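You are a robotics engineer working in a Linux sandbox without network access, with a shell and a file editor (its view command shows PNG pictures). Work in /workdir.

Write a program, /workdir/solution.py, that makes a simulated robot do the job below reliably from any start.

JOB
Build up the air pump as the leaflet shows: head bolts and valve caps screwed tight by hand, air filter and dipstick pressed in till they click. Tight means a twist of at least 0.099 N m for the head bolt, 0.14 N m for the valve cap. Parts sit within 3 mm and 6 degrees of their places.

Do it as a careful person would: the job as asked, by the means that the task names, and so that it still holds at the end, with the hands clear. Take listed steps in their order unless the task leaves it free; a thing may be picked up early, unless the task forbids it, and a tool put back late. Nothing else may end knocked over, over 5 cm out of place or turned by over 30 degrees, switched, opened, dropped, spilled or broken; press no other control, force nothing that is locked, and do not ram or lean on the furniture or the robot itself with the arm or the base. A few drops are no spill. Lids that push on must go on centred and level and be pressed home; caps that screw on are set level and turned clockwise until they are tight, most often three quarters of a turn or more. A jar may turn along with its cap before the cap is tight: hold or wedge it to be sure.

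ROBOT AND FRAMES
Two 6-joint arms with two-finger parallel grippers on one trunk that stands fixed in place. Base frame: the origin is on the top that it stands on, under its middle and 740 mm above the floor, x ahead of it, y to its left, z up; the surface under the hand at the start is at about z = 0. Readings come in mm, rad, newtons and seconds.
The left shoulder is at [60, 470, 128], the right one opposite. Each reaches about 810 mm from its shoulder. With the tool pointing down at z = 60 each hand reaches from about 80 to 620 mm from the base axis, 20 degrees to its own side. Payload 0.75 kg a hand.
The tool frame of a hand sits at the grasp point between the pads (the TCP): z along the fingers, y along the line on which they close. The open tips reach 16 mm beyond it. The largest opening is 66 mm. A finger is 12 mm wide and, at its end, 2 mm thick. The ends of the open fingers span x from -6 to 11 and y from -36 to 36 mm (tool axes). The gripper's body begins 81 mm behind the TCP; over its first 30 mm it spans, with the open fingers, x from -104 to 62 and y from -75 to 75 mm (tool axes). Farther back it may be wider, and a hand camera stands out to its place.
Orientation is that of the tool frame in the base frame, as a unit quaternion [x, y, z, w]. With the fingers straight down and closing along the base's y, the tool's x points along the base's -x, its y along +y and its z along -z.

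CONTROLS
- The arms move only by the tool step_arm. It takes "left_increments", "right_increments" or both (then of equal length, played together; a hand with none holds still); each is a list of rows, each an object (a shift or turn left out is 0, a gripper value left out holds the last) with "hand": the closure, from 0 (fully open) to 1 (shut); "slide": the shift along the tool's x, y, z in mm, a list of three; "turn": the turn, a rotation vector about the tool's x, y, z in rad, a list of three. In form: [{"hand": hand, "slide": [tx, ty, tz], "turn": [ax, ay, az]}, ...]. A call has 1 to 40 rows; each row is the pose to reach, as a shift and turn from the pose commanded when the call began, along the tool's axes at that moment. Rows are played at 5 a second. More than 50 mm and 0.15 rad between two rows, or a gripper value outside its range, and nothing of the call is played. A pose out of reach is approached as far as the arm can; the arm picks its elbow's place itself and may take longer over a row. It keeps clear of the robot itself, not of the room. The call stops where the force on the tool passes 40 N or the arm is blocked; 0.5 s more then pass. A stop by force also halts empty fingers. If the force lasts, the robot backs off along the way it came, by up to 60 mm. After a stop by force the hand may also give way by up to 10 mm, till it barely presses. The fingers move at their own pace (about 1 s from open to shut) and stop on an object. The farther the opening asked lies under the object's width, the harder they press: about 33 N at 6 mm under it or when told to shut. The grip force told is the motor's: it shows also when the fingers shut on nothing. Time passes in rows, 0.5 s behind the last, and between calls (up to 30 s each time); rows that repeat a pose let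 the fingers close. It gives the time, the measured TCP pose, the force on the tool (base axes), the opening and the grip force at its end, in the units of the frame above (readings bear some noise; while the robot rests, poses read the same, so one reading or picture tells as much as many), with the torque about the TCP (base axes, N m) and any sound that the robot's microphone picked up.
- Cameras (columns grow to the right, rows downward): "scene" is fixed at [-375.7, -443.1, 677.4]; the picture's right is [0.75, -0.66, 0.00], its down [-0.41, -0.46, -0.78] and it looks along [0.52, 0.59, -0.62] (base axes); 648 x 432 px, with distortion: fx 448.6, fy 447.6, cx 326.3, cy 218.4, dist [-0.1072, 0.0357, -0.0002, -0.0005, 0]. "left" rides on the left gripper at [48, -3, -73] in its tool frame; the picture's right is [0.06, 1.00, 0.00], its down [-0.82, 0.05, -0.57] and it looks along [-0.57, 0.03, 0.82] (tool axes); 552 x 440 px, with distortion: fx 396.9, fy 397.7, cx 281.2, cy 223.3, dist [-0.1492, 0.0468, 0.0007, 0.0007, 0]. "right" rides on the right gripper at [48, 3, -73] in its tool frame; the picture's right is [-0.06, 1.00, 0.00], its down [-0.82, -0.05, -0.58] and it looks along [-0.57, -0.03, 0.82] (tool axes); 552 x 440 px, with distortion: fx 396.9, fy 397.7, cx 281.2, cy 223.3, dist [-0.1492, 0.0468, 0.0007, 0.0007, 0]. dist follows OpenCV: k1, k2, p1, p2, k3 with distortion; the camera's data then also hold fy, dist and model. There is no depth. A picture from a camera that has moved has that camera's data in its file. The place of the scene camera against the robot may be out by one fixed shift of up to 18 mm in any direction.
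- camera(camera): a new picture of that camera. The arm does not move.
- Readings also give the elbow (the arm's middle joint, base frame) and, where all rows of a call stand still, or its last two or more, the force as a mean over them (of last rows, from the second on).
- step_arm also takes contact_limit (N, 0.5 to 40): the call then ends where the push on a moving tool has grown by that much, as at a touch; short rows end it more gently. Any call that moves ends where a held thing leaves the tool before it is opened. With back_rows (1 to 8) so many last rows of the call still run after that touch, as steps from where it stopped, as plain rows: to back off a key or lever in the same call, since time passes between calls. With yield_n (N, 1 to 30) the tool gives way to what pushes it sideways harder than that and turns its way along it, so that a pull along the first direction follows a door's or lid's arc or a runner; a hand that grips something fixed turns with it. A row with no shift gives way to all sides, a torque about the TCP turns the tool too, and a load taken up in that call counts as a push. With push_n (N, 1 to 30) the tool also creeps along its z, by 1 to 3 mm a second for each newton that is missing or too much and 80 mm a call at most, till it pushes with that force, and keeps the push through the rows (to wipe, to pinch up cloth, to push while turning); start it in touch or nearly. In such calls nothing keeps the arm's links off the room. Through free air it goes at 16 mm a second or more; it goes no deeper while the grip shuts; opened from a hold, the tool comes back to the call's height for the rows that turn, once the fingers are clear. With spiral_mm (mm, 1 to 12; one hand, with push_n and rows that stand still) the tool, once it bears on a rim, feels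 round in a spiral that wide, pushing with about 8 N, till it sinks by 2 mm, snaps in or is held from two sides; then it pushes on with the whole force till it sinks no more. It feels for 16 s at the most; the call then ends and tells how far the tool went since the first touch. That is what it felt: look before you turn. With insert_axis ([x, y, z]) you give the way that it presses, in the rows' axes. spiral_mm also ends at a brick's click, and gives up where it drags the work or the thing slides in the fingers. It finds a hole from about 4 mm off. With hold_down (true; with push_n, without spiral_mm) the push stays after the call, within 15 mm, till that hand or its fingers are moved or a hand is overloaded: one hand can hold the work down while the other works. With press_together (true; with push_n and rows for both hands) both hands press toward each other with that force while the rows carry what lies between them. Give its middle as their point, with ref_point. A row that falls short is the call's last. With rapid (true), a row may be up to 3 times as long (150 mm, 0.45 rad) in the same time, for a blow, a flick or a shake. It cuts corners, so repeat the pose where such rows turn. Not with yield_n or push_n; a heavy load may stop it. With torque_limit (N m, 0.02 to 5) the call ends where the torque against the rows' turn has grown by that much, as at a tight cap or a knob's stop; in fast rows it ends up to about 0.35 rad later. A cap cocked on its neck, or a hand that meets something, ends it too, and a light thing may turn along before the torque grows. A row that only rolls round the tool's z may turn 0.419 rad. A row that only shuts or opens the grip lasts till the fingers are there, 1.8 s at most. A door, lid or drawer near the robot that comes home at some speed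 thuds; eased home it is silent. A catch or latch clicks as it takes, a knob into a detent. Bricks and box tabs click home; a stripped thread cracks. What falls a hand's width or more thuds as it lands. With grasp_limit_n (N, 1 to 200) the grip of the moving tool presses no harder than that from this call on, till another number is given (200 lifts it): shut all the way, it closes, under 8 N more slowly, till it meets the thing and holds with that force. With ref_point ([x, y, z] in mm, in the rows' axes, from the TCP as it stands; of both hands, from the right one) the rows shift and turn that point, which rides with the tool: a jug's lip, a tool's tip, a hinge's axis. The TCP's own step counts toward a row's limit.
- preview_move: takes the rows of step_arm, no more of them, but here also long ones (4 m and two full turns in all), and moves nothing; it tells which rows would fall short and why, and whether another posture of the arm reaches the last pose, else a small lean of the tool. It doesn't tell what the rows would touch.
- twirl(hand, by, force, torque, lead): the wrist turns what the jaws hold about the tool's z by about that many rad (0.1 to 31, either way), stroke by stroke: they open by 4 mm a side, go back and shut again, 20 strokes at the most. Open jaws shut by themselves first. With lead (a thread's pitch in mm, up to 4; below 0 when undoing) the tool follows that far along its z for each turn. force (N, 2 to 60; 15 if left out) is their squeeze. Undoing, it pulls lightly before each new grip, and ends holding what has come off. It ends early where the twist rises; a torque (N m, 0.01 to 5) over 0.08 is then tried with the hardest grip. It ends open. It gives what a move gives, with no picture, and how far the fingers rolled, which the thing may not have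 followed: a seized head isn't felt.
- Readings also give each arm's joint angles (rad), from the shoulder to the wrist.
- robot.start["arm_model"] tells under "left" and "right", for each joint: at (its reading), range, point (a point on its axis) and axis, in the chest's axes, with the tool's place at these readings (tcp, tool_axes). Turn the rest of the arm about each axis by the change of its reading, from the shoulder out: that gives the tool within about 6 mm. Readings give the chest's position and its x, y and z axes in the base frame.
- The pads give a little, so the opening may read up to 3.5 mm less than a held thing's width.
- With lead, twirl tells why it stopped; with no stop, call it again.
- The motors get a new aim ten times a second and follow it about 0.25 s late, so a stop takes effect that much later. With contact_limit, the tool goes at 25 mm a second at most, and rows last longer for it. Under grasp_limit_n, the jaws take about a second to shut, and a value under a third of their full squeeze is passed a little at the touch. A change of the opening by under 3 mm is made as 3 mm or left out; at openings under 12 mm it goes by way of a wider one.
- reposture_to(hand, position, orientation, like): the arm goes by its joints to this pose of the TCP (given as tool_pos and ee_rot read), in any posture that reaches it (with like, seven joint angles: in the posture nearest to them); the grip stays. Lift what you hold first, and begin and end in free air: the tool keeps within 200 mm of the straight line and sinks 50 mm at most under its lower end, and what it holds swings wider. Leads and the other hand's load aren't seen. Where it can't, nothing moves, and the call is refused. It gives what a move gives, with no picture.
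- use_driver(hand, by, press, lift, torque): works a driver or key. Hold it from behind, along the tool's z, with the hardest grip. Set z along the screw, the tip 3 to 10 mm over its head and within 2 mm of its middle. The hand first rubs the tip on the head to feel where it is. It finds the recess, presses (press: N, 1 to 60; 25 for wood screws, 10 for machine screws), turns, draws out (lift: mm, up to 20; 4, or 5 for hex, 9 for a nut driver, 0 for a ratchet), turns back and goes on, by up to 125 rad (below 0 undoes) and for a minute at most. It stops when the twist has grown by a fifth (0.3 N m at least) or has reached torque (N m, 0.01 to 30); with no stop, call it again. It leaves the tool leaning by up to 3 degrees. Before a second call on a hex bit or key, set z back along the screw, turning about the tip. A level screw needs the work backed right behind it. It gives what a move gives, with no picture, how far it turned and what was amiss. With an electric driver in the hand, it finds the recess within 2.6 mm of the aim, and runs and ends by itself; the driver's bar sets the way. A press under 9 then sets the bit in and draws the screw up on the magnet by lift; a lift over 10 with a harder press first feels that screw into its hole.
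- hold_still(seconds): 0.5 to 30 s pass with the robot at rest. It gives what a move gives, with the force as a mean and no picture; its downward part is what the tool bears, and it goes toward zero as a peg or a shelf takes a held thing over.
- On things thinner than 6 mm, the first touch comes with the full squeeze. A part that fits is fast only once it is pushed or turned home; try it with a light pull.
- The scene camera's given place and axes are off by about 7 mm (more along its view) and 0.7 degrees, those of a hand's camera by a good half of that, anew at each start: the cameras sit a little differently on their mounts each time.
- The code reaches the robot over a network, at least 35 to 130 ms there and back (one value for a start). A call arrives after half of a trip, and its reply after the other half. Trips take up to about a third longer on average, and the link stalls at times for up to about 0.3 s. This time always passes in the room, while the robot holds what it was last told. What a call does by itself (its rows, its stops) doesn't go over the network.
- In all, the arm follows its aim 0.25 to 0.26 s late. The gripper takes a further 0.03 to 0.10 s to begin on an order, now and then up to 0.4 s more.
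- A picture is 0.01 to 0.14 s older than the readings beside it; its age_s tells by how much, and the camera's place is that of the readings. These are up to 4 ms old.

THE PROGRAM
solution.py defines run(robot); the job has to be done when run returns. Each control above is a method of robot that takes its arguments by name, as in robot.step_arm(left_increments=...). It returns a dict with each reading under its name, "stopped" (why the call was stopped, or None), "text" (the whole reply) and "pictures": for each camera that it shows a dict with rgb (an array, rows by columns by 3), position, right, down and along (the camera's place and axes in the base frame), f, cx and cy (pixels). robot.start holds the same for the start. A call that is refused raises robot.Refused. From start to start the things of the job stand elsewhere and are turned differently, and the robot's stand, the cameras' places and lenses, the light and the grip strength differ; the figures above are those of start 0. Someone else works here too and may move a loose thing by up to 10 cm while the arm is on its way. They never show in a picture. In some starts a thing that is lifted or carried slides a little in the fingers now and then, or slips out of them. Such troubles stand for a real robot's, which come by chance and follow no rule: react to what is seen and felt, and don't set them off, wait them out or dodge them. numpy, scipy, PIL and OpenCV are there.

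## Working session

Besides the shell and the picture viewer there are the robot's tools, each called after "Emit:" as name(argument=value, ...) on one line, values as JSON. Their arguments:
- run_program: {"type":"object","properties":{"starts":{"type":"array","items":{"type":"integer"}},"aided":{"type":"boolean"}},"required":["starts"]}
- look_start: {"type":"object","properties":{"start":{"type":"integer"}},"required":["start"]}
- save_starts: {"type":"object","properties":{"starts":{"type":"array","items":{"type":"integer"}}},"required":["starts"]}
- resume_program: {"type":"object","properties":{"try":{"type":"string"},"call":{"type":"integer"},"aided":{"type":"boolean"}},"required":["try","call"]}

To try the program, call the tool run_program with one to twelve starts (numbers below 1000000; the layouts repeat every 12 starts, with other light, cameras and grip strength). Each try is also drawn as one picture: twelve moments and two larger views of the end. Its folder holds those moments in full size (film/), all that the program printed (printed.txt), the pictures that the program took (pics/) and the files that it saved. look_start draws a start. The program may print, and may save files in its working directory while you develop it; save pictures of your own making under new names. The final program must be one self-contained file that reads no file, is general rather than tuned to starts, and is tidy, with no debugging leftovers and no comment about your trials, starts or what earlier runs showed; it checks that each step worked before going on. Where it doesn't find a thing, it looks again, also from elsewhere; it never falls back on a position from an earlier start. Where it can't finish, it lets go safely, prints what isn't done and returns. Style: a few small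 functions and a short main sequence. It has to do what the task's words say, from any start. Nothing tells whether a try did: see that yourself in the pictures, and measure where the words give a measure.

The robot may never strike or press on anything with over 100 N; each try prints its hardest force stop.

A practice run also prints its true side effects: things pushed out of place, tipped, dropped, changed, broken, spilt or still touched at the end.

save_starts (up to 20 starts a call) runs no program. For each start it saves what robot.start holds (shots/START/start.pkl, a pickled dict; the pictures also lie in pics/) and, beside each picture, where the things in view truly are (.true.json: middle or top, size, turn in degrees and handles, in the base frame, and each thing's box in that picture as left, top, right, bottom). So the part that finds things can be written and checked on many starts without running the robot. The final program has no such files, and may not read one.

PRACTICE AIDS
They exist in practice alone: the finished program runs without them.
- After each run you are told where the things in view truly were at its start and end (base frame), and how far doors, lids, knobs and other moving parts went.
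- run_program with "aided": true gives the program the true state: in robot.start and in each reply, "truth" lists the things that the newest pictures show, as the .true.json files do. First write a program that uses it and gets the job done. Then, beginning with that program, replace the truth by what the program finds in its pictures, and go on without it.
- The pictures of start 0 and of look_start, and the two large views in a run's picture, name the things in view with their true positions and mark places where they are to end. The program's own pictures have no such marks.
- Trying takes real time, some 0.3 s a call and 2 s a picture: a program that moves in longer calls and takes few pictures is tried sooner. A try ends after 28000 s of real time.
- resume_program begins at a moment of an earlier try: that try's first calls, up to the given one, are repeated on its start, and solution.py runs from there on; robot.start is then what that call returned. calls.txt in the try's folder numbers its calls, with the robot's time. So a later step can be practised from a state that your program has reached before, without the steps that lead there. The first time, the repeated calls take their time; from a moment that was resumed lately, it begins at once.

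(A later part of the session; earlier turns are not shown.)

```bash
cd /workdir; ls; wc -l src/*.py; cat src/a_geometry.py
```

```text
dev
pics
runs
shots
solution.py
src
src_old1
src_old2
start0
v
  257 src/a_geometry.py
  322 src/b_belief.py
  258 src/c_arm.py
   92 src/d_find.py
  180 src/e_look.py
  183 src/f_handle.py
  193 src/g_job.py
 1485 total
"""Builds up the air pump of the leaflet with two soft arms.

The hand cameras match the edges of the parts' shapes. One Kalman filter
holds the places of all parts together with the errors of both arms and
cameras, so that a held part can be steered against the very hole it goes in.
Lengths are in mm; poses are 4 x 4 matrices.
"""
import collections
import copy
import functools
import itertools

import cv2
import numpy as np
from scipy.spatial import ConvexHull
from scipy.spatial.transform import Rotation

inv, norm = np.linalg.inv, np.linalg.norm
UP = np.array([0., 0., 1.])


class Trouble(Exception):
    """A step did not work out."""


# ---------------------------------------------------------------- geometry

def shift(x=0., y=0., z=0.):
    T = np.eye(4)
    T[:3, 3] = x, y, z
    return T


def twist(d):
    """The pose made of a shift d[:3] and a rotation vector d[3:]."""
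    T = shift(*d[:3])
    T[:3, :3] = cv2.Rodrigues(np.array(d[3:], float))[0]
    return T


def untwist(T):
    return np.r_[T[:3, 3], Rotation.from_matrix(T[:3, :3]).as_rotvec()]


def turn(x=0., y=0., z=0.):
    """A rotation vector in degrees, as a pose."""
    return twist(np.radians([0, 0, 0, x, y, z]))


def carry(T, points):
    return np.asarray(points) @ T[:3, :3].T + T[:3, 3]


def adjoint(T):
    R, p = T[:3, :3], T[:3, 3]
    return np.block([[R, np.cross(p, R.T).T], [np.zeros((3, 3)), R]])


def heading(v):
    return np.degrees(np.arctan2(v[1], v[0]))


def angle(a, b):
    return np.degrees(np.arccos(np.clip(a @ b / norm(a) / norm(b), -1, 1)))


def hand_pose(point, yaw, lean=0., roll=0.):
    """Fingers down, the camera facing yaw; lean swings the fingers that way too."""
    return shift(*point) @ turn(z=yaw) @ turn(y=180 - lean) @ turn(x=roll)


# ------------------------------------------------------------------ shapes
# An edge sample is (point, tangent, radius). With a radius it stands for the
# outline of a cylinder about that line, wherever it is seen from.

def ring(r, z, x=0., y=0., n=24):
    a = (np.arange(n) + .5) * 2 * np.pi / n
    return np.c_[x + r * np.cos(a), y + r * np.sin(a), z + 0 * a, -np.sin(a), np.cos(a), 0 * a, 0 * a]


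def line(a, b, n=8, radius=0.):
    a, b = np.array(a, float), np.array(b, float)
    t = (np.arange(n)[:, None] + .5) / n
    return np.c_[a + (b - a) * t, np.tile((b - a) / norm(b - a), (n, 1)), np.full(n, radius)]


def wall(r, z0, z1, x=0., y=0., n=6):
    return np.vstack([line((x, y, z0), (x, y, z1), n, s * r) for s in (-1, 1)])


def loop(corners, z, n=10, trim=.1):
    p = np.c_[np.array(corners, float), np.full(len(corners), z)]
    return np.vstack([line(a + trim * (b - a), b + trim * (a - b), n) for a, b in zip(p, np.roll(p, -1, 0))])


def carry_edges(T, edges):
    return np.c_[carry(T, edges[:, :3]), edges[:, 3:6] @ T[:3, :3].T, edges[:, 6]]


def rect(x0, x1, y0, y1):
    return [(x0, y0), (x1, y0), (x1, y1), (x0, y1)]


def polygon(r, n=16, x=0., y=0.):
    return [(x + r * np.cos(a), y + r * np.sin(a)) for a in np.arange(n) * 2 * np.pi / n]


def prism(corners, z0, z1):
    return np.array([(x, y, z) for x, y in corners for z in (z0, z1)], float)


def rod(r, z0, z1, x=0., y=0.):
    return prism(polygon(r, 16, x, y), z0, z1)


class Shape:
    """Edges to match, convex lumps that hide things or are in the way, and the edges that mark its turn."""

    def __init__(self, edges, lumps, marks=()):
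        self.edges, self.marks = (np.vstack([np.zeros((0, 7)), *parts]) for parts in ([*edges, *marks], marks))
        self.lumps = lumps
        hulls = [ConvexHull(v) for v in lumps]
        self.planes = [np.unique(hull.equations.round(4), axis=0) for hull in hulls]
        ribs = [hull.points[list(rib)] for hull in hulls
                for rib in {rib for face in hull.simplices for rib in itertools.combinations(sorted(face), 2)}]
        points = [np.linspace(a, b, int(norm(b - a) / 7) + 2) for a, b in ribs] + [lump.mean(0) for lump in lumps]
        self.cloud = np.unique(np.vstack(points).round(1), axis=0)
        self.low, self.high = self.cloud.min(0), self.cloud.max(0)
        self.middle = (self.low + self.high) / 2
        self.radius = norm(self.cloud - self.middle, axis=1).max()

    def hides(self, eye, points):
        hidden = np.zeros(len(points), bool)
        for planes in self.planes:
            rate = (points - eye) @ planes[:, :3].T
            t = -(planes[:, :3] @ eye + planes[:, 3] + .3) / np.where(rate == 0, 1e-9, rate)
            hidden |= np.where(rate < 0, t, 0).max(1).clip(0) < np.where(rate >= 0, t, 1).min(1).clip(max=1)
        return hidden

    def distance(self, points):
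        return np.min([(points @ p[:, :3].T + p[:, 3]).max(1) for p in self.planes], axis=0)

    def gap(self, other, T, enough):
        """The room between this shape and another one at T, if it is less than enough."""
        if norm(carry(T, other.middle) - self.middle) < self.radius + other.radius + enough:
            for a, points in ((self, carry(T, other.cloud)), (other, carry(inv(T), self.cloud))):
                points = points[((points > a.low - enough) & (points < a.high + enough)).all(1)]
                enough = a.distance(points).min(initial=enough)
        return enough


DECK, PIN_Z, BARREL_TOP, HEAD_TOP, SEAT_TOP = 58, 82, 108, 128, 136
BOLT_HOLES = [(22, 22), (-22, -22), (-22, 22), (22, -22)]
SEATS = [(0, 48), (0, -48)]
FILLER = (-47, 0, 37)
ALONG_Y = turn(x=-90)


def crankcase_shape():
    eye, pulley = shift(z=PIN_Z) @ ALONG_Y, shift(z=38.2) @ ALONG_Y
    deck, plate = rect(-33, 33, -37, 37), rect(-61.7, 45.4, -61.9, 61.9)
    edges = [ring(3.95, 57, x, y, 14) for x, y in BOLT_HOLES]
    edges += [ring(5.3, 14.5, x, y, 12) for x in (-51.3, 35.3) for y in (-51, 51)]
    edges += [ring(15.8, 57), loop(deck, DECK, 14), loop(plate, 7, 16, .05),
              ring(11.1, 37.1, -47, n=20), ring(4.8, 37.1, -47, n=12),
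              carry_edges(eye, np.vstack([ring(8.4, -5.9, n=16), ring(8.4, 5.9, n=16), wall(8.4, -5, 5, n=3)])),
              carry_edges(pulley, np.vstack([ring(26.8, 47.9, n=28), ring(26.8, 63, n=28)]))]
    lumps = [prism(deck, 0, 56.8), prism(rect(-36, 36, -44, 42), 0, 40), prism(plate, 0, 7), rod(11.1, 0, 37.1, -47),
             carry(eye, rod(8.4, -5.9, 5.9)), prism(rect(-7, 7, -5, 5), 50, 75), carry(pulley, rod(26.8, 47.9, 63))]
    return Shape(edges, lumps)


def piston_shape():
    a = (np.arange(16) + .5) * np.pi / 8
    x, z = 6.3 * np.cos(a), 16.9 + 6.3 * np.sin(a)
    holes = [np.c_[x, s * np.sqrt(18 ** 2 - x * x), z, -np.sin(a), 0 * a, np.cos(a), 0 * a] for s in (-1, 1)]
    return Shape([ring(16.8, 34, n=32), ring(18, 32.4, n=32), ring(18, .7, n=32), wall(18, 1, 32, n=8)],
                 [rod(18, .7, 32.4)], holes)


def barrel_shape():
    side = rect(-28.9, 28.9, -28.9, 28.9)
    edges = [ring(4.25, 49, x, y, 14) for x, y in BOLT_HOLES]
    edges += [ring(21.4, 50, n=32), ring(18, 49, n=32), loop(side, 49.9, 12), loop(side, .5, 12)]
    return Shape(edges, [prism(side, 0, 48.8)], [ring(1.5, 56, x, n=10) for x in (-24, 24)])


def head_shape():
    side = [(29, -29), (29, 29), (8.8, 61.4), (-8.8, 61.4), (-29, 29), (-29, -29), (-8.8, -61.4), (8.8, -61.4)]
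    edges = [ring(4.2, 19.2, x, y, 14) for x, y in BOLT_HOLES]
    edges += [ring(r, 28, x, y, 20) for x, y in SEATS for r in (10.1, 7.7)]
    edges += [ring(6.9, 19.8, n=20), loop(side, 19.8, 8), loop(side, .3, 5)]
    collar = np.stack([polygon(7.9, 8), polygon(10.3, 8)], axis=1)
    walls = [prism(np.vstack([collar[k - 1], collar[k]]) + seat, 0, 28) for seat in SEATS for k in range(8)]
    return Shape(edges, [prism(side, 0, 19)] + walls)


def bolt_shape():
    head = polygon(7.5, 6)
    edges = [loop(head, 103.9, 4), loop(head, 83.5, 4), wall(3.5, 2, 83, n=20), ring(3.2, .3, n=12)]
    edges += [line((x, y, 85), (x, y, 103), 5) for x, y in head]
    return Shape(edges, [prism(head, 83.5, 103.9), rod(3.5, 0, 84)])


def leaflet_shape():
    face = np.array([(0, -210, 0), (0, 210, 0), (134, 210, 265), (134, -210, 265)])
    return Shape([line(a, b, 30) for a, b in zip(face, np.roll(face, -1, 0))],
                 [np.vstack([face, face[:2] + (193, 0, 0)]) * (1, 1.07, 1)])


def finger_shape(opening):
    edges, lumps = [], []
    for s in (-1, 1):
        def at(x, y, z):
            return np.array([x, s * (opening / 2 + y), z])
        front, back, nail = at(8.6, 0, 16), at(-1.3, -.1, 15.7), at(8.6, 1.5, 16)
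        heel, knuckle = at(-14.3, 3.5, -20), at(15.7, 17.5, -20)
        edges += [line(.85 * front + .15 * back, .1 * front + .9 * back, 6),
                  line(.94 * back + .06 * heel, 1.2 * heel - .2 * back, 12),
                  line(.9 * nail + .1 * knuckle, .2 * nail + .8 * knuckle, 12)]
        middle = [heel, knuckle, at(15.7, 3.5, -20), at(-14.3, 17.5, -20)]
        lumps += [np.array([front, back, nail, at(-1.3, 1.5, 15.7)] + middle),
                  np.array(middle + [at(x, y, z) for x in (-23, 22) for y in (6, 38) for z in (-42, -70)])]
    return Shape(edges, lumps)


@functools.lru_cache(None)
def gripper_shape(opening):
    body = [prism(rect(-22, 22, -75, 75), -111, -81), prism(rect(20, 62, -10, 10), -100, -70),
            prism(rect(-104, -25, -22, 22), -165, -100), prism(polygon(33, 8), -240, -100)]
    return Shape([], finger_shape(opening).lumps + body)


SHAPES = {
    'crankcase': crankcase_shape(),
    'piston': piston_shape(),
    'piston pin': Shape([ring(4, z, n=12) for z in (-15, 15)] + [ring(4.87, z, n=16) for z in (-14.2, 14.2)]
                        + [wall(4.87, -14, 14, n=14)], [rod(4.87, -14.3, 14.3)]),
    'barrel': barrel_shape(),
    'head': head_shape(),
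    'head bolt': bolt_shape(),
    'valve': Shape([ring(6.35, 14, n=28), ring(7.5, 12.5), ring(7.5, 1.3), wall(7.05, 5, 9, n=3)],
                   [rod(7.5, 11.5, 12.5), rod(7.05, 1, 13), rod(7.5, 1.3, 3)]),
    'valve spring': Shape([ring(7.25, 15), ring(5.4, 15), ring(7.25, .2), wall(7.1, 0, 14)], [rod(7.25, 0, 14.5)]),
    'valve cap': Shape([ring(13.5, 22, n=32), ring(15, 20, n=32), ring(15, 2, n=32), wall(15, 2, 19, n=8)],
                       [rod(15, 2, 20)]),
    'air filter': Shape([ring(r, z, n=32) for r, z in ((19.9, 60), (21.9, 57.1), (21.9, 55.7), (20.7, 41.4), (21.9, 38.2))]
                        + [wall(8.6, 16, 32)],
                        [rod(21.9, 55.7, 57.1), rod(20.4, 41, 59), rod(21.9, 38.2, 41), rod(8.6, 0, 38)]),
    'dipstick': Shape([ring(8.15, 43), ring(10.1, 39.4), ring(10.1, 27.7), wall(10.1, 28, 38)],
                      [rod(10.1, 27.7, 39.4), rod(8.5, 39, 42), rod(2, 0, 28)]),
    'mast': Shape([], [rod(46, 0, 52), rod(38, 0, 110), carry(shift(z=100) @ turn(y=-21), prism(polygon(25, 8), 0, 400))]),
    'leaflet': leaflet_shape(),
    'unseen': Shape([], [np.array([(x, y, z) for x, z in ((0, 0), (134, 270), (200, 0)) for y in (-310, 310)])]),
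    'rack': Shape([], [prism(rect(-16, 16, -22, 22), 0, 28)]),
    'cradle': Shape([], [prism(rect(-12, 12, -7, 7), 0, 15.5), prism(rect(-9, 9, -7, 7), 0, 18.5)]),
}
```

```bash
cd /workdir; cat src/b_belief.py src/c_arm.py
```

```text
# ------------------------------------------------------------------ belief

class Belief:
    """A Kalman filter over a tree of frames; each frame has six error terms."""

    def __init__(self):
        self.frames, self.cov = [], np.zeros((0, 0))

    def add(self, frame):
        self.frames.append(frame)
        self.cov = np.pad(self.cov, (0, 6))
        return slice(len(self.cov) - 6, len(self.cov))

    def accept(self, change, cov):
        for frame in self.frames:
            frame.correct(change[frame.slot])
        self.cov = (cov + cov.T) / 2


def spread(mm, degrees):
    return np.r_[np.broadcast_to(mm, 3), np.radians(np.broadcast_to(degrees, 3))]


def level_spread(T, mm, degrees):
    """The same for a thing at T that can only slide and turn on a level top."""
    return np.sqrt(spread((mm, mm, .1), (.05, .05, degrees)) ** 2 @ np.kron(np.eye(2), T[:3, :3] ** 2))


class Frame:
    """An uncertain pose on a parent frame, or on the bench; it may have a shape."""

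    def __init__(self, belief, parent=None, pose=np.eye(4), sigma=np.zeros(6), name=None):
        self.belief, self.slot = belief, belief.add(self)
        self.name, self.shape = name, SHAPES.get(name)
        self.put(parent, pose, sigma)

    def put(self, parent, pose, sigma):
        self.parent, self.local = parent, pose
        self.fade(0, sigma)

    def fade(self, keep, sigma):
        """Keeps a share of what is known about this frame, and fills up with sigma."""
        cov = self.belief.cov
        cov[self.slot] *= keep
        cov[:, self.slot] *= keep
        self.loosen(np.sqrt(1 - keep ** 2) * sigma)

    def loosen(self, sigma):
        self.belief.cov[self.slot, self.slot] += np.diag(sigma ** 2)

    def correct(self, change):
        if change.any():
            self.local = self.local @ twist(change)

    def link(self, base, change):
        T = base @ self.local @ twist(change)
        return T, adjoint(T)

    def locate(self, change):
        """The pose under a change of the errors, and its rates by all the errors."""
        base, rates = self.parent.locate(change) if self.parent else (np.eye(4), np.zeros((6, len(change))))
        T, rates[:, self.slot] = self.link(base, change[self.slot])
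        return T, rates

    @property
    def pose(self):
        return (self.parent.pose if self.parent else np.eye(4)) @ self.local


class Joints(Frame):
    """The six joints of an arm; their errors are offsets of the angles read."""
    USED = [0, 1, 3, 4, 5, 6]

    def __init__(self, belief, base, model, tcp):
        self.rest, self.limits = np.array(model['at'])[self.USED], np.array(model['range'])[self.USED]
        self.points = np.array(model['point'])[self.USED] + np.subtract(tcp, model['tcp'])
        self.axes = np.array(model['axis'])[self.USED]
        self.axes /= norm(self.axes, axis=1, keepdims=True)
        self.end = shift(*tcp)
        self.end[:3, :3] = Rotation.from_matrix(np.transpose(model['tool_axes'])).as_matrix()
        self.read, self.offsets = self.rest.copy(), np.zeros(6)
        super().__init__(belief, base, self.end, np.radians([.7, .7, .7, 2.5, 2, 3.5]))

    def forward(self, q):
        T, rates = np.eye(4), np.zeros((6, 6))
        for j, (point, axis) in enumerate(zip(self.points, self.axes)):
            rates[3:, j], rates[:3, j] = T[:3, :3] @ axis, carry(T, point)
            step = twist(np.r_[0, 0, 0, axis * (q[j] - self.rest[j])])
            step[:3, 3] = point - step[:3, :3] @ point
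            T = T @ step
        rates[:3] = np.cross(rates[:3].T, rates[3:].T).T
        return T @ self.end, rates

    def inverse(self, T, q):
        """The angles near q that give the pose, or None."""
        for _ in range(40):
            now, rates = self.forward(q)
            step = np.linalg.lstsq(rates, adjoint(now) @ untwist(inv(now) @ T), rcond=None)[0]
            q = q + step / max(1, np.abs(step).max() / .4)
            if np.abs(step).max() < 1e-5:
                return q
        return None

    def correct(self, change):
        self.offsets = self.offsets + change
        self.local = self.forward(self.read + self.offsets)[0]

    def link(self, base, change):
        T, rates = self.forward(self.read + self.offsets + change)
        return base @ T, adjoint(base) @ rates


# ---------------------------------------------------------------- pictures

class Picture:
    """A camera picture with its lens and its colour gradients."""
    BINS = 12

    def __init__(self, data):
        self.rgb = data['rgb']
        self.size = np.array(self.rgb.shape[1::-1])
        self.focus = np.array([data['f'], data.get('fy', data['f'])])
        self.centre = np.array([data['cx'], data['cy']])
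        self.dist = np.array(data.get('dist', np.zeros(5)), float)
        self.read_pose = shift(*data['position'])
        self.read_pose[:3, :3] = Rotation.from_matrix(np.c_[data['right'], data['down'], data['along']]).as_matrix()
        r, g, b = cv2.split(16 * np.sqrt(self.rgb.astype(np.float32) + 8))
        tones = cv2.GaussianBlur(cv2.merge([(r + g + b) / 3, 1.5 * (r - g), .6 * (r + g - 2 * b)]), (0, 0), .8)
        self.gx, self.gy = cv2.Sobel(tones, -1, 1, 0) / 8, cv2.Sobel(tones, -1, 0, 1) / 8

    def project(self, points):
        k, x = self.dist, points[:, :2] / points[:, 2:].clip(1)
        r2 = (x ** 2).sum(1, keepdims=True).clip(max=2)
        bent = x * (1 + k[0] * r2 + k[1] * r2 ** 2) + 2 * x.prod(1, keepdims=True) * k[2:4] + (r2 + 2 * x ** 2) * k[3:1:-1]
        return bent * self.focus + self.centre

    def rays(self, pixels):
        x = (np.reshape(pixels, (-1, 1, 2)) - self.centre) / self.focus
        x = cv2.undistortPoints(x, np.eye(3), self.dist).reshape(-1, 2)
        return np.c_[x, np.ones(len(x))] / np.hypot(1, norm(x, axis=1, keepdims=True))

    def inside(self, points, pixels, margin=4):
        return (points[:, 2] > 20) & (pixels > margin).all(1) & (pixels < self.size - 1 - margin).all(1)

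    def outline(self, edges):
        """Edges in the camera's frame as points in space, pixels and pixel normals."""
        points, tangent, radius = edges[:, :3], edges[:, 3:6], edges[:, 6:]
        side = np.cross(tangent, points)
        reach = norm(side, axis=1, keepdims=True) + 1e-9
        k = (radius / reach).clip(-.99, .99)
        points = points + radius * (side * np.sqrt(1 - k * k) + np.cross(tangent, side) * k) / reach
        pixels = self.project(points)
        along = self.project(points + .1 * tangent) - pixels
        return points, pixels, along[:, ::-1] * [1, -1] / (norm(along, axis=1, keepdims=True) + 1e-9)

    def edges_near(self, pixels, normals, reach):
        """How far along each normal the likeliest edge lies, and how clear it is (0 to 1)."""
        s = np.arange(-reach - .5, reach + .6, .5)
        nx, ny = normals[:, :1, None], normals[:, 1:, None]
        gx = gy = 0
        for aside in (-1, 0, 1):
            at = (pixels + aside * normals[:, ::-1] * [1, -1])[:, None] + s[:, None] * normals[:, None]
            gx = gx + cv2.remap(self.gx, at.astype(np.float32), None, cv2.INTER_LINEAR) / 3
            gy = gy + cv2.remap(self.gy, at.astype(np.float32), None, cv2.INTER_LINEAR) / 3
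        across = norm(gx * nx + gy * ny, axis=2)
        clean = (across - norm(gx * ny - gy * nx, axis=2)).clip(0)[:, 1:-1]
        clean *= (across[:, 1:-1] >= across[:, :-2]) & (across[:, 1:-1] > across[:, 2:])
        i, j = np.arange(len(pixels)), (np.sqrt(clean) * np.exp(-1.4 * (s[1:-1] / reach) ** 2)).argmax(1)
        a, b, c = across[i, j], across[i, j + 1], across[i, j + 2]
        offset = s[j + 1] + .25 * ((a - c) / (a - 2 * b + c).clip(max=-1e-6)).clip(-1, 1)
        return offset, clean[i, j] ** 2 / (clean[i, j] ** 2 + 2.5 ** 2)

    def edge_maps(self):
        """For each direction, how clear an edge passes close by each pixel."""
        g = [norm(self.gx * float(np.cos(a)) + self.gy * float(np.sin(a)), axis=2)
             for a in np.arange(self.BINS) * np.pi / self.BINS]
        clean = [(g[k] - g[k - self.BINS // 2]).clip(0) for k in range(self.BINS)]
        return [cv2.GaussianBlur(cv2.dilate(c / (c + 4), np.ones((3, 3))), (0, 0), 1.2) for c in clean]

    def colours(self, pixels):
        return cv2.remap(self.rgb, pixels[:, None].astype(np.float32), None, cv2.INTER_LINEAR)[:, 0].T.astype(float)

    def green(self, pixels):
        """Whether there is much green among these pixels."""
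        r, g, b = self.colours(pixels)
        return np.mean(g > 1.1 * np.maximum(r, b) + 5) > .15

    def yellowness(self, pixels):
        r, _, b = np.median(self.colours(pixels), axis=1)
        return (r - b) / (r + b + 20)

    def slide(self, pixels, normals, reach):
        """The match of an outline for each shift of up to reach pixels."""
        score = np.zeros((2 * reach + 1, 2 * reach + 1), np.float32)
        bins = np.round(np.arctan2(normals[:, 1], normals[:, 0]) / np.pi * self.BINS).astype(int) % self.BINS
        for k, (u, v) in zip(bins, pixels.round().astype(int) - reach):
            patch = self.edge_maps[k][max(v, 0):max(v + 2 * reach + 1, 0), max(u, 0):max(u + 2 * reach + 1, 0)]
            score[max(-v, 0):, max(-u, 0):][:patch.shape[0], :patch.shape[1]] += patch - .15
        return score / len(pixels) + .15


class View:
    """A picture just taken by a camera frame, with the things that may show in it."""

    def __init__(self, picture, camera, things):
        self.picture, self.camera, self.things, self.belief = picture, camera, things, camera.belief

    def relative(self, thing, change):
        """The thing's pose in the camera's frame, and its rates there."""
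        (eye, eye_rates), (T, rates) = self.camera.locate(change), thing.locate(change)
        return inv(eye) @ T, adjoint(inv(eye)) @ (rates - eye_rates)

    def seen(self, thing, T, points, pixels):
        """Which points of a thing at T are in the picture and hidden by nothing."""
        ok = self.picture.inside(points, pixels)
        to_camera = inv(self.camera.pose)
        for other in [thing] + [t for t in self.things if t is not thing]:
            place = T if other is thing else to_camera @ other.pose
            middle = carry(place, other.shape.middle)
            t = (points @ middle / (points ** 2).sum(1)).clip(0, 1)
            near = ok & (norm(points * t[:, None] - middle, axis=1) < other.shape.radius)
            if near.any():
                ok[near] = ~other.shape.hides(inv(place)[:3, 3], carry(inv(place), points[near]))
        return ok

    def shown(self, thing, T, edges=None):
        edges = thing.shape.edges if edges is None else edges
        points, pixels, normals = self.picture.outline(carry_edges(T, edges))
        ok = self.seen(thing, T, points, pixels)
        return edges[ok], points[ok], pixels[ok], normals[ok]

    def shows(self, thing):
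        """Whether the picture holds most of the side of the thing that faces the camera."""
        T = inv(self.camera.pose) @ thing.pose
        points = self.picture.outline(carry_edges(T, thing.shape.edges))[0]
        return len(self.shown(thing, T)[0]) > .7 * (~thing.shape.hides(inv(T)[:3, 3], carry(inv(T), points))).sum()

    def clarity(self, thing, T):
        """How clearly the thing's marks show where they would be if it stood at T (0 to 1)."""
        _, _, pixels, normals = self.shown(thing, inv(self.camera.pose) @ T, thing.shape.marks)
        if len(pixels) < 10:
            return 0.
        offset, clear = self.picture.edges_near(pixels, normals, 3)
        return np.mean(clear * np.exp(-(offset / 2) ** 2))

    def pixel_rates(self, points, pixels):
        rates = np.stack([self.picture.project(points + .01 * e) - pixels for e in np.eye(3)], axis=2) / .01
        return np.concatenate([rates, np.cross(points[:, None], rates)], axis=2)

    def solve(self, thing, change, edges, goals, weights, scale, rounds):
        """The change of the errors that brings these edges onto their goals."""
        cov = self.belief.cov
        for _ in range(rounds):
            T, rates = self.relative(thing, change)
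            points, pixels, normals = self.picture.outline(carry_edges(T, edges))
            J = np.einsum('ni,nij->nj', normals, self.pixel_rates(points, pixels))
            miss = ((goals - pixels) * normals).sum(1)
            w = weights / (1 + (miss / scale) ** 2) ** 2 / max(1.5, scale) ** 2
            H = J.T @ (w[:, None] * J)
            gain = cov @ rates.T @ inv(np.eye(6) + H @ rates @ cov @ rates.T)
            change = gain @ (J.T @ (w * miss) + H @ rates @ change)
        return change, cov - gain @ H @ rates @ cov

    def starts(self, thing, count):
        """Changes of the errors to begin a fit from, after a search as wide as the doubt."""
        zero = np.zeros(len(self.belief.cov))
        T, rates = self.relative(thing, zero)
        edges, points, pixels, _ = self.shown(thing, T)
        if len(edges) < 12:
            return []
        doubt, J = rates @ self.belief.cov @ rates.T, self.pixel_rates(points, pixels)
        width = np.sqrt(np.einsum('nij,jk,nik->n', J, doubt, J).mean())
        if width < 1.5:
            return [zero]
        drift = J.mean(0) @ doubt @ J.mean(0).T + np.eye(2)
        bend = np.sqrt(np.einsum('nij,jk,nik->n', J - J.mean(0), doubt, J - J.mean(0)).mean())
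        reach = int(min(3.5 * np.sqrt(drift.diagonal().max()) + 2, 120))
        grid = np.stack(np.meshgrid(*[np.arange(-reach, reach + 1)] * 2), axis=2)
        penalty = .006 * np.einsum('uvi,ij,uvj->uv', grid, inv(drift), grid)
        edges, found = edges[::len(edges) // 130 + 1], []
        centre = self.picture.outline(carry_edges(T, edges))[1].mean(0)
        draws = np.random.default_rng(0).multivariate_normal(np.zeros(6), doubt, int(min(4 * bend ** 2, 150)) + 1,
                                                             check_valid='ignore')
        for draw in np.vstack([np.zeros(6), 1.2 * draws]):
            _, pixels, normals = self.picture.outline(carry_edges(twist(draw) @ T, edges))
            pixels += centre - pixels.mean(0)
            score = self.picture.slide(pixels, normals, reach) - penalty
            found.append((score.max(), pixels + grid.reshape(-1, 2)[score.argmax()]))
        found.sort(key=lambda f: -f[0])
        return [self.solve(thing, zero, edges, goals, np.full(len(edges), 1e4), 300, 4)[0] for _, goals in found[:count]]

    def refine(self, thing, change):
        """Fits the thing's edges; gives the match (0 to 1), the change and its covariance."""
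        for reach in (6, 4, 3, 2, 2):
            edges, _, pixels, normals = self.shown(thing, self.relative(thing, change)[0])
            if len(edges) < 12:
                return 0., change, None
            offset, clear = self.picture.edges_near(pixels, normals, reach)
            change, cov = self.solve(thing, change, edges, pixels + offset[:, None] * normals, clear, reach / 2, 2)
        return float(np.mean(clear * np.exp(-(offset / 1.3) ** 2))), change, cov

    def fit(self, thing, count=3):
        fits = [self.refine(thing, change) for change in self.starts(thing, count)]
        return max(fits, key=lambda f: f[0], default=(0., None, None))

    def track(self, thing, least=.4, jump=None):
        """Takes the thing's fit into the belief if it matches; it may have jumped by (frame, sigma)."""
        match, change, cov = self.fit(thing)
        if jump:
            before = self.belief.cov.copy()
            jump[0].loosen(jump[1])
            far = self.fit(thing, 6)
            self.belief.cov = before
            if far[0] > match + .05:
                match, change, cov = far
        if match >= least:
            self.belief.accept(change, cov)
        self.match = match
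        return match >= least


# -------------------------------------------------------------------- arms

def blend(a, b, t):
    """The pose a share t of the way from a to b."""
    T = a @ twist(t * untwist(inv(a) @ b))
    T[:3, 3] = (1 - t) * a[:3, 3] + t * b[:3, 3]
    return T


def facing(T):
    return heading(T[:3, 1]) - 90


class Arm:
    """An arm with its hand camera. It is given true poses, and turns them into the robot's own."""
    WANDER, MARGINS = spread(.4, .15), np.array([.1, .1, .22, .1, .08, .12])

    def __init__(self, bench, side):
        self.bench, self.side, self.sign = bench, side, 1 if side == 'left' else -1
        self.held, self.source, self.snapped = None, None, False
        start, belief = bench.robot.start, bench.belief
        picture = Picture(start['pictures'][side])
        self.base = Frame(belief, sigma=spread((4, 4, 1.5), (.15, .15, 0)))
        self.joints = Joints(belief, self.base, start['arm_model'][side], start[side + '_tool_pos'])
        self.tool = Frame(belief, self.joints, sigma=self.WANDER)
        self.mount = inv(self.joints.end) @ picture.read_pose
        self.camera = Frame(belief, self.tool, self.mount, spread((3.5, 3.5, 7), .45))
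        self.fingers, self.grip = Frame(belief, self.tool), Frame(belief, self.tool)
        self.note(start)
        self.aim = self.sent = self.read
        self.way, self.widest = np.zeros(6), self.opening
        self.view(picture).track(self.fingers)

    def note(self, reply):
        T = shift(*reply[self.side + '_tool_pos'])
        T[:3, :3] = Rotation.from_quat(reply[self.side + '_ee_rot']).as_matrix()
        self.opening = reply[self.side + '_opening']
        self.snapped |= any(sound in reply.get('text', '').partition('heard')[2] for sound in ('snap', 'click'))
        self.force, self.moment = np.array(reply[self.side + '_ft_force']), np.array(reply[self.side + '_moment'])
        self.follow(T, np.array(reply[self.side + '_joint angles'])[Joints.USED])

    def follow(self, read, near):
        q = self.joints.inverse(read, near)
        q = near if q is None else q
        keep = np.exp(-norm(q - self.joints.read) / .5)
        self.read, self.joints.read = read, q
        self.joints.correct(0)
        self.tool.local = twist(keep * untwist(self.tool.local))
        self.tool.fade(keep, self.WANDER)

    def view(self, picture):
        self.fingers.shape = finger_shape(self.opening)
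        return View(picture, self.camera, self.bench.things + [self.fingers])

    def look(self):
        picture = Picture(self.bench.robot.camera(camera=self.side)['pictures'][self.side])
        self.follow(picture.read_pose @ inv(self.mount), self.joints.read)
        return self.view(picture)

    def viewpoint(self, point, yaw, lean, distance):
        """The tool pose from which the point shows just clear of the fingertips."""
        T = hand_pose((0, 0, 0), yaw, lean)
        return shift(*(point - carry(T @ self.mount, distance * np.array([0, -.2, .98])))) @ T

    def rows(self, aims, opening=None):
        hand = {} if opening is None else {'hand': float(np.clip(1 - opening / self.widest, 0, 1))}
        steps = [untwist(inv(self.sent) @ T) for T in aims]
        for last, step in zip(steps, steps[1:]):
            if norm(step[3:] - last[3:]) > np.pi:
                step[3:] *= 1 - 2 * np.pi / norm(step[3:])
        return {self.side + '_increments': [dict(slide=d[:3].tolist(), turn=d[3:].tolist(), **hand) for d in steps]}

    def lead(self, aims):
        """The poses to send: shoulder and elbow are led by what their friction holds back."""
        q, poses = self.joints.inverse(self.aim, self.joints.read), []
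        for T in aims:
            last, q = q, self.joints.inverse(T, q)
            if q is None:
                raise Trouble(f'the {self.side} arm is at the end of its reach')
            self.way = (self.way + (q - last) / np.radians(.06)).clip(-1, 1)
            friction = np.radians([0, norm((T[:3, 3] - self.joints.points[0])[:2]) / 720, .35, 0, .15, 0])
            poses.append(self.joints.forward(q + self.way * friction)[0])
        return poses

    def play(self, aims, opening=None, **options):
        poses = self.lead(aims)
        reply = self.bench.robot.step_arm(**self.rows(poses, opening), **options)
        self.note(reply)
        done = not reply['stopped'] and 'out of reach' not in reply['text']
        self.aim, self.sent, self.way = (aims[-1], poses[-1], self.way) if done else (self.read, self.read, 0 * self.way)
        return done

    def settle(self):
        """Takes the pose reached as the one aimed at, which cancels sag and drift."""
        self.aim, self.sent = self.read, self.read @ inv(self.aim) @ self.sent

    def relax(self):
        self.play([self.read])

    def open(self, opening, force=200):
        self.play([self.aim] * 2, opening, grasp_limit_n=force)

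    def nudge(self, move, about=np.zeros(3), pace=1., **options):
        """Shifts the aim by move[:3] and turns it by move[3:] about a point, both in base axes."""
        pivot, move = shift(*(about + self.aim[:3, 3] - self.tool.pose[:3, 3])), np.pad(move, (0, 6 - len(move)))
        count = int(min(max(norm(move[:3]) / pace, norm(move[3:]) / .05), 39)) + 1
        return self.play([pivot @ twist(move * (k + 1) / count) @ inv(pivot) @ self.aim for k in range(count)], **options)

    def roll(self, degrees, pace=23., **options):
        count = int(abs(degrees) / pace) + 1
        return self.play([self.aim @ turn(z=degrees * (k + 1) / count) for k in range(count)], **options)

    def swing(self, T):
        """Where the arm points for T, and how far from there the hand is turned."""
        ahead = heading(T[:3, 3] * (1, 1, 0) - self.joints.points[0])
        return np.array([ahead, (facing(T) - ahead + 180) % 360 - 180])

    def between(self, a, b):
        """Poses that lead gently from a to b."""
        yaws = self.swing(a).sum(), self.swing(b).sum()
        flat = [shift(*T[:3, 3]) @ turn(z=-yaw) @ shift(*-T[:3, 3]) @ T for T, yaw in zip((a, b), yaws)]
        spin = abs(yaws[1] - yaws[0]) + np.degrees(norm(untwist(inv(flat[0]) @ flat[1])[3:]))
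        count = int(max(norm(b[:3, 3] - a[:3, 3]) / 22, spin / 4.5)) + 2
        poses = []
        for t in (1 - np.cos(np.linspace(0, np.pi, count + 1)[1:])) / 2:
            T = blend(*flat, t)
            T[:3, :3] = turn(z=yaws[0] + t * (yaws[1] - yaws[0]))[:3, :3] @ T[:3, :3]
            poses.append(T)
        return poses

    def angles(self, T):
        """The joint readings that put the tool truly at T, or None if it is out of reach."""
        joints = self.joints
        waist, roll = joints.rest[::5] + joints.axes[::5, 2] * np.radians(self.swing(T) - self.swing(joints.end))
        q = joints.inverse(inv(self.base.pose) @ T, np.array([waist, .3, 1.2, 0, 1.6, roll]))
        if q is None or (np.abs(q - joints.offsets - joints.limits.mean(1)) > np.ptp(joints.limits, axis=1) / 2 - self.MARGINS).any():
            return None
        return q - joints.offsets

    def aims(self, poses):
        """What to command for these true poses, or None if one is out of reach."""
        angles = [self.angles(T) for T in poses]
        if any(q is None for q in angles):
            return None
        return [self.joints.forward(q)[0] for q in angles]

    def allows(self, poses):
        aims = self.aims(poses)
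        if aims is None:
            return False
        return 'every row' in self.bench.robot.preview_move(**self.rows(aims[::-(len(aims) // 30 + 1)][::-1]))['text']

    def room(self, T, opening, without=(), enough=15.):
        """How much room the hand and its load have at T."""
        room = self.bench.room(gripper_shape(round(opening)), T, (self.held, *without), enough)
        if self.held:
            room = self.bench.room(self.held.shape, T @ inv(self.tool.pose) @ self.held.pose, (self.held, *without), room)
        return room

    def route(self, goal, opening):
        """The poses of a way to the goal that keeps clear: straight if it can, else over the top."""
        start, opening = self.tool.pose, max(opening, self.opening)
        ends = [(self.room(T, opening), T[:3, 3]) for T in (start, goal)]
        best = None
        for height, detour in itertools.chain([(0, 0)], itertools.product((110, 160, 210, 260, 300), (0, .5))):
            stops = [start] + [shift(z=max(height - T[2, 3], 0)) @ T for T in (start, goal)] + [goal]
            if detour:
                middle = self.between(*stops[1:3])
                middle = middle[len(middle) // 2]
                stops.insert(2, shift(detour * (150 - middle[0, 3])) @ middle)
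            poses = [T for a, b in zip(stops, stops[1:]) if not np.allclose(a, b) for T in self.between(a, b)] or [goal]
            slack = min(self.room(T, opening) - min(13, *(room - 2 + norm(T[:3, 3] - end) / 8 for room, end in ends))
                        for T in poses[1::2] + [goal])
            if slack > (best[0] if best else -8) and self.allows(poses):
                best = slack, poses
                if slack >= 0:
                    break
        if best is None:
            raise Trouble(f'the {self.side} hand finds no clear way')
        return best[1]

    def travel(self, goal, opening=None):
        self.settle()
        aims = self.aims(self.route(goal, opening or 0))
        for first in range(0, len(aims), 22):
            if not self.play(aims[first:first + 22], opening):
                raise Trouble(f'the {self.side} hand was stopped on its way')

    def reaches(self, T):
        """Whether the robot would go to T from above."""
        return self.allows(self.between(self.tool.pose, shift(z=max(190 - T[2, 3], 0)) @ T)[::-5][::-1] + [T])

    def align(self, frame, goal, within=.8):
        """Brings a frame on the tool to a goal close by, in free air."""
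        self.settle()
        for _ in range(6):
            move = np.r_[(goal - frame.pose)[:3, 3], untwist(goal @ inv(frame.pose))[3:]]
            if norm(move[:3]) < within and norm(move[3:]) < within / 65:
                break
            self.nudge(.7 * move, frame.pose[:3, 3], pace=3)

    def feed(self, frame, goal, axis=-UP, step=3., push=7., longest=10.):
        """Steers a frame on the tool along the axis to its goal; gives how far short it was held up."""
        self.settle()
        for _ in range(80):
            now = frame.pose
            miss = goal[:3, 3] - now[:3, 3]
            ahead = miss @ axis
            aside = miss - ahead * axis
            if ahead < .3:
                break
            if (self.aim - self.read)[:3, 3] @ axis > push:
                self.relax()
                break
            stride = min(np.clip(ahead / 2.5, step, longest), ahead + .2)
            move = np.r_[.6 * (aside - aside.clip(-.25, .25)) + stride * axis, .4 * untwist(goal @ inv(now))[3:]]
            if not self.nudge(move, now[:3, 3], pace=max(stride, step) / 2.5):
                break
        return ahead

    def back_off(self, distance, axis=UP):
        """Moves along the axis by the distance, or as far as the arm reaches."""
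        while distance > 10 and self.angles(shift(*distance * axis) @ self.tool.pose) is None:
            distance -= 5
        self.nudge(distance * axis, pace=6)


class Bench:
    """All that is known of the robot and of the things on the bench."""

    def __init__(self, robot):
        self.robot, self.belief, self.things, self.ruled_out = robot, Belief(), [], []
        self.add('mast', shift())
        self.add('unseen', shift(255))
        self.pump = self.add('crankcase', shift(z=-1000))
        self.arms = [Arm(self, 'right'), Arm(self, 'left')]

    def add(self, name, pose, sigma=np.zeros(6), parent=None):
        self.things.append(Frame(self.belief, parent, pose, sigma, name))
        return self.things[-1]

    def forget(self, part):
        self.things = [thing for thing in self.things if part not in (thing, thing.parent)]

    def all(self, *names):
        return [thing for thing in self.things if thing.name in names]

    def nearest_first(self, thing):
        return sorted(self.arms, key=lambda arm: -arm.sign * thing.pose[1, 3])

    def room(self, shape, T, without, enough):
        back = inv(T)
        for thing in self.things:
            if thing not in without:
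                enough = shape.gap(thing.shape, back @ thing.pose, enough)
        return enough
```

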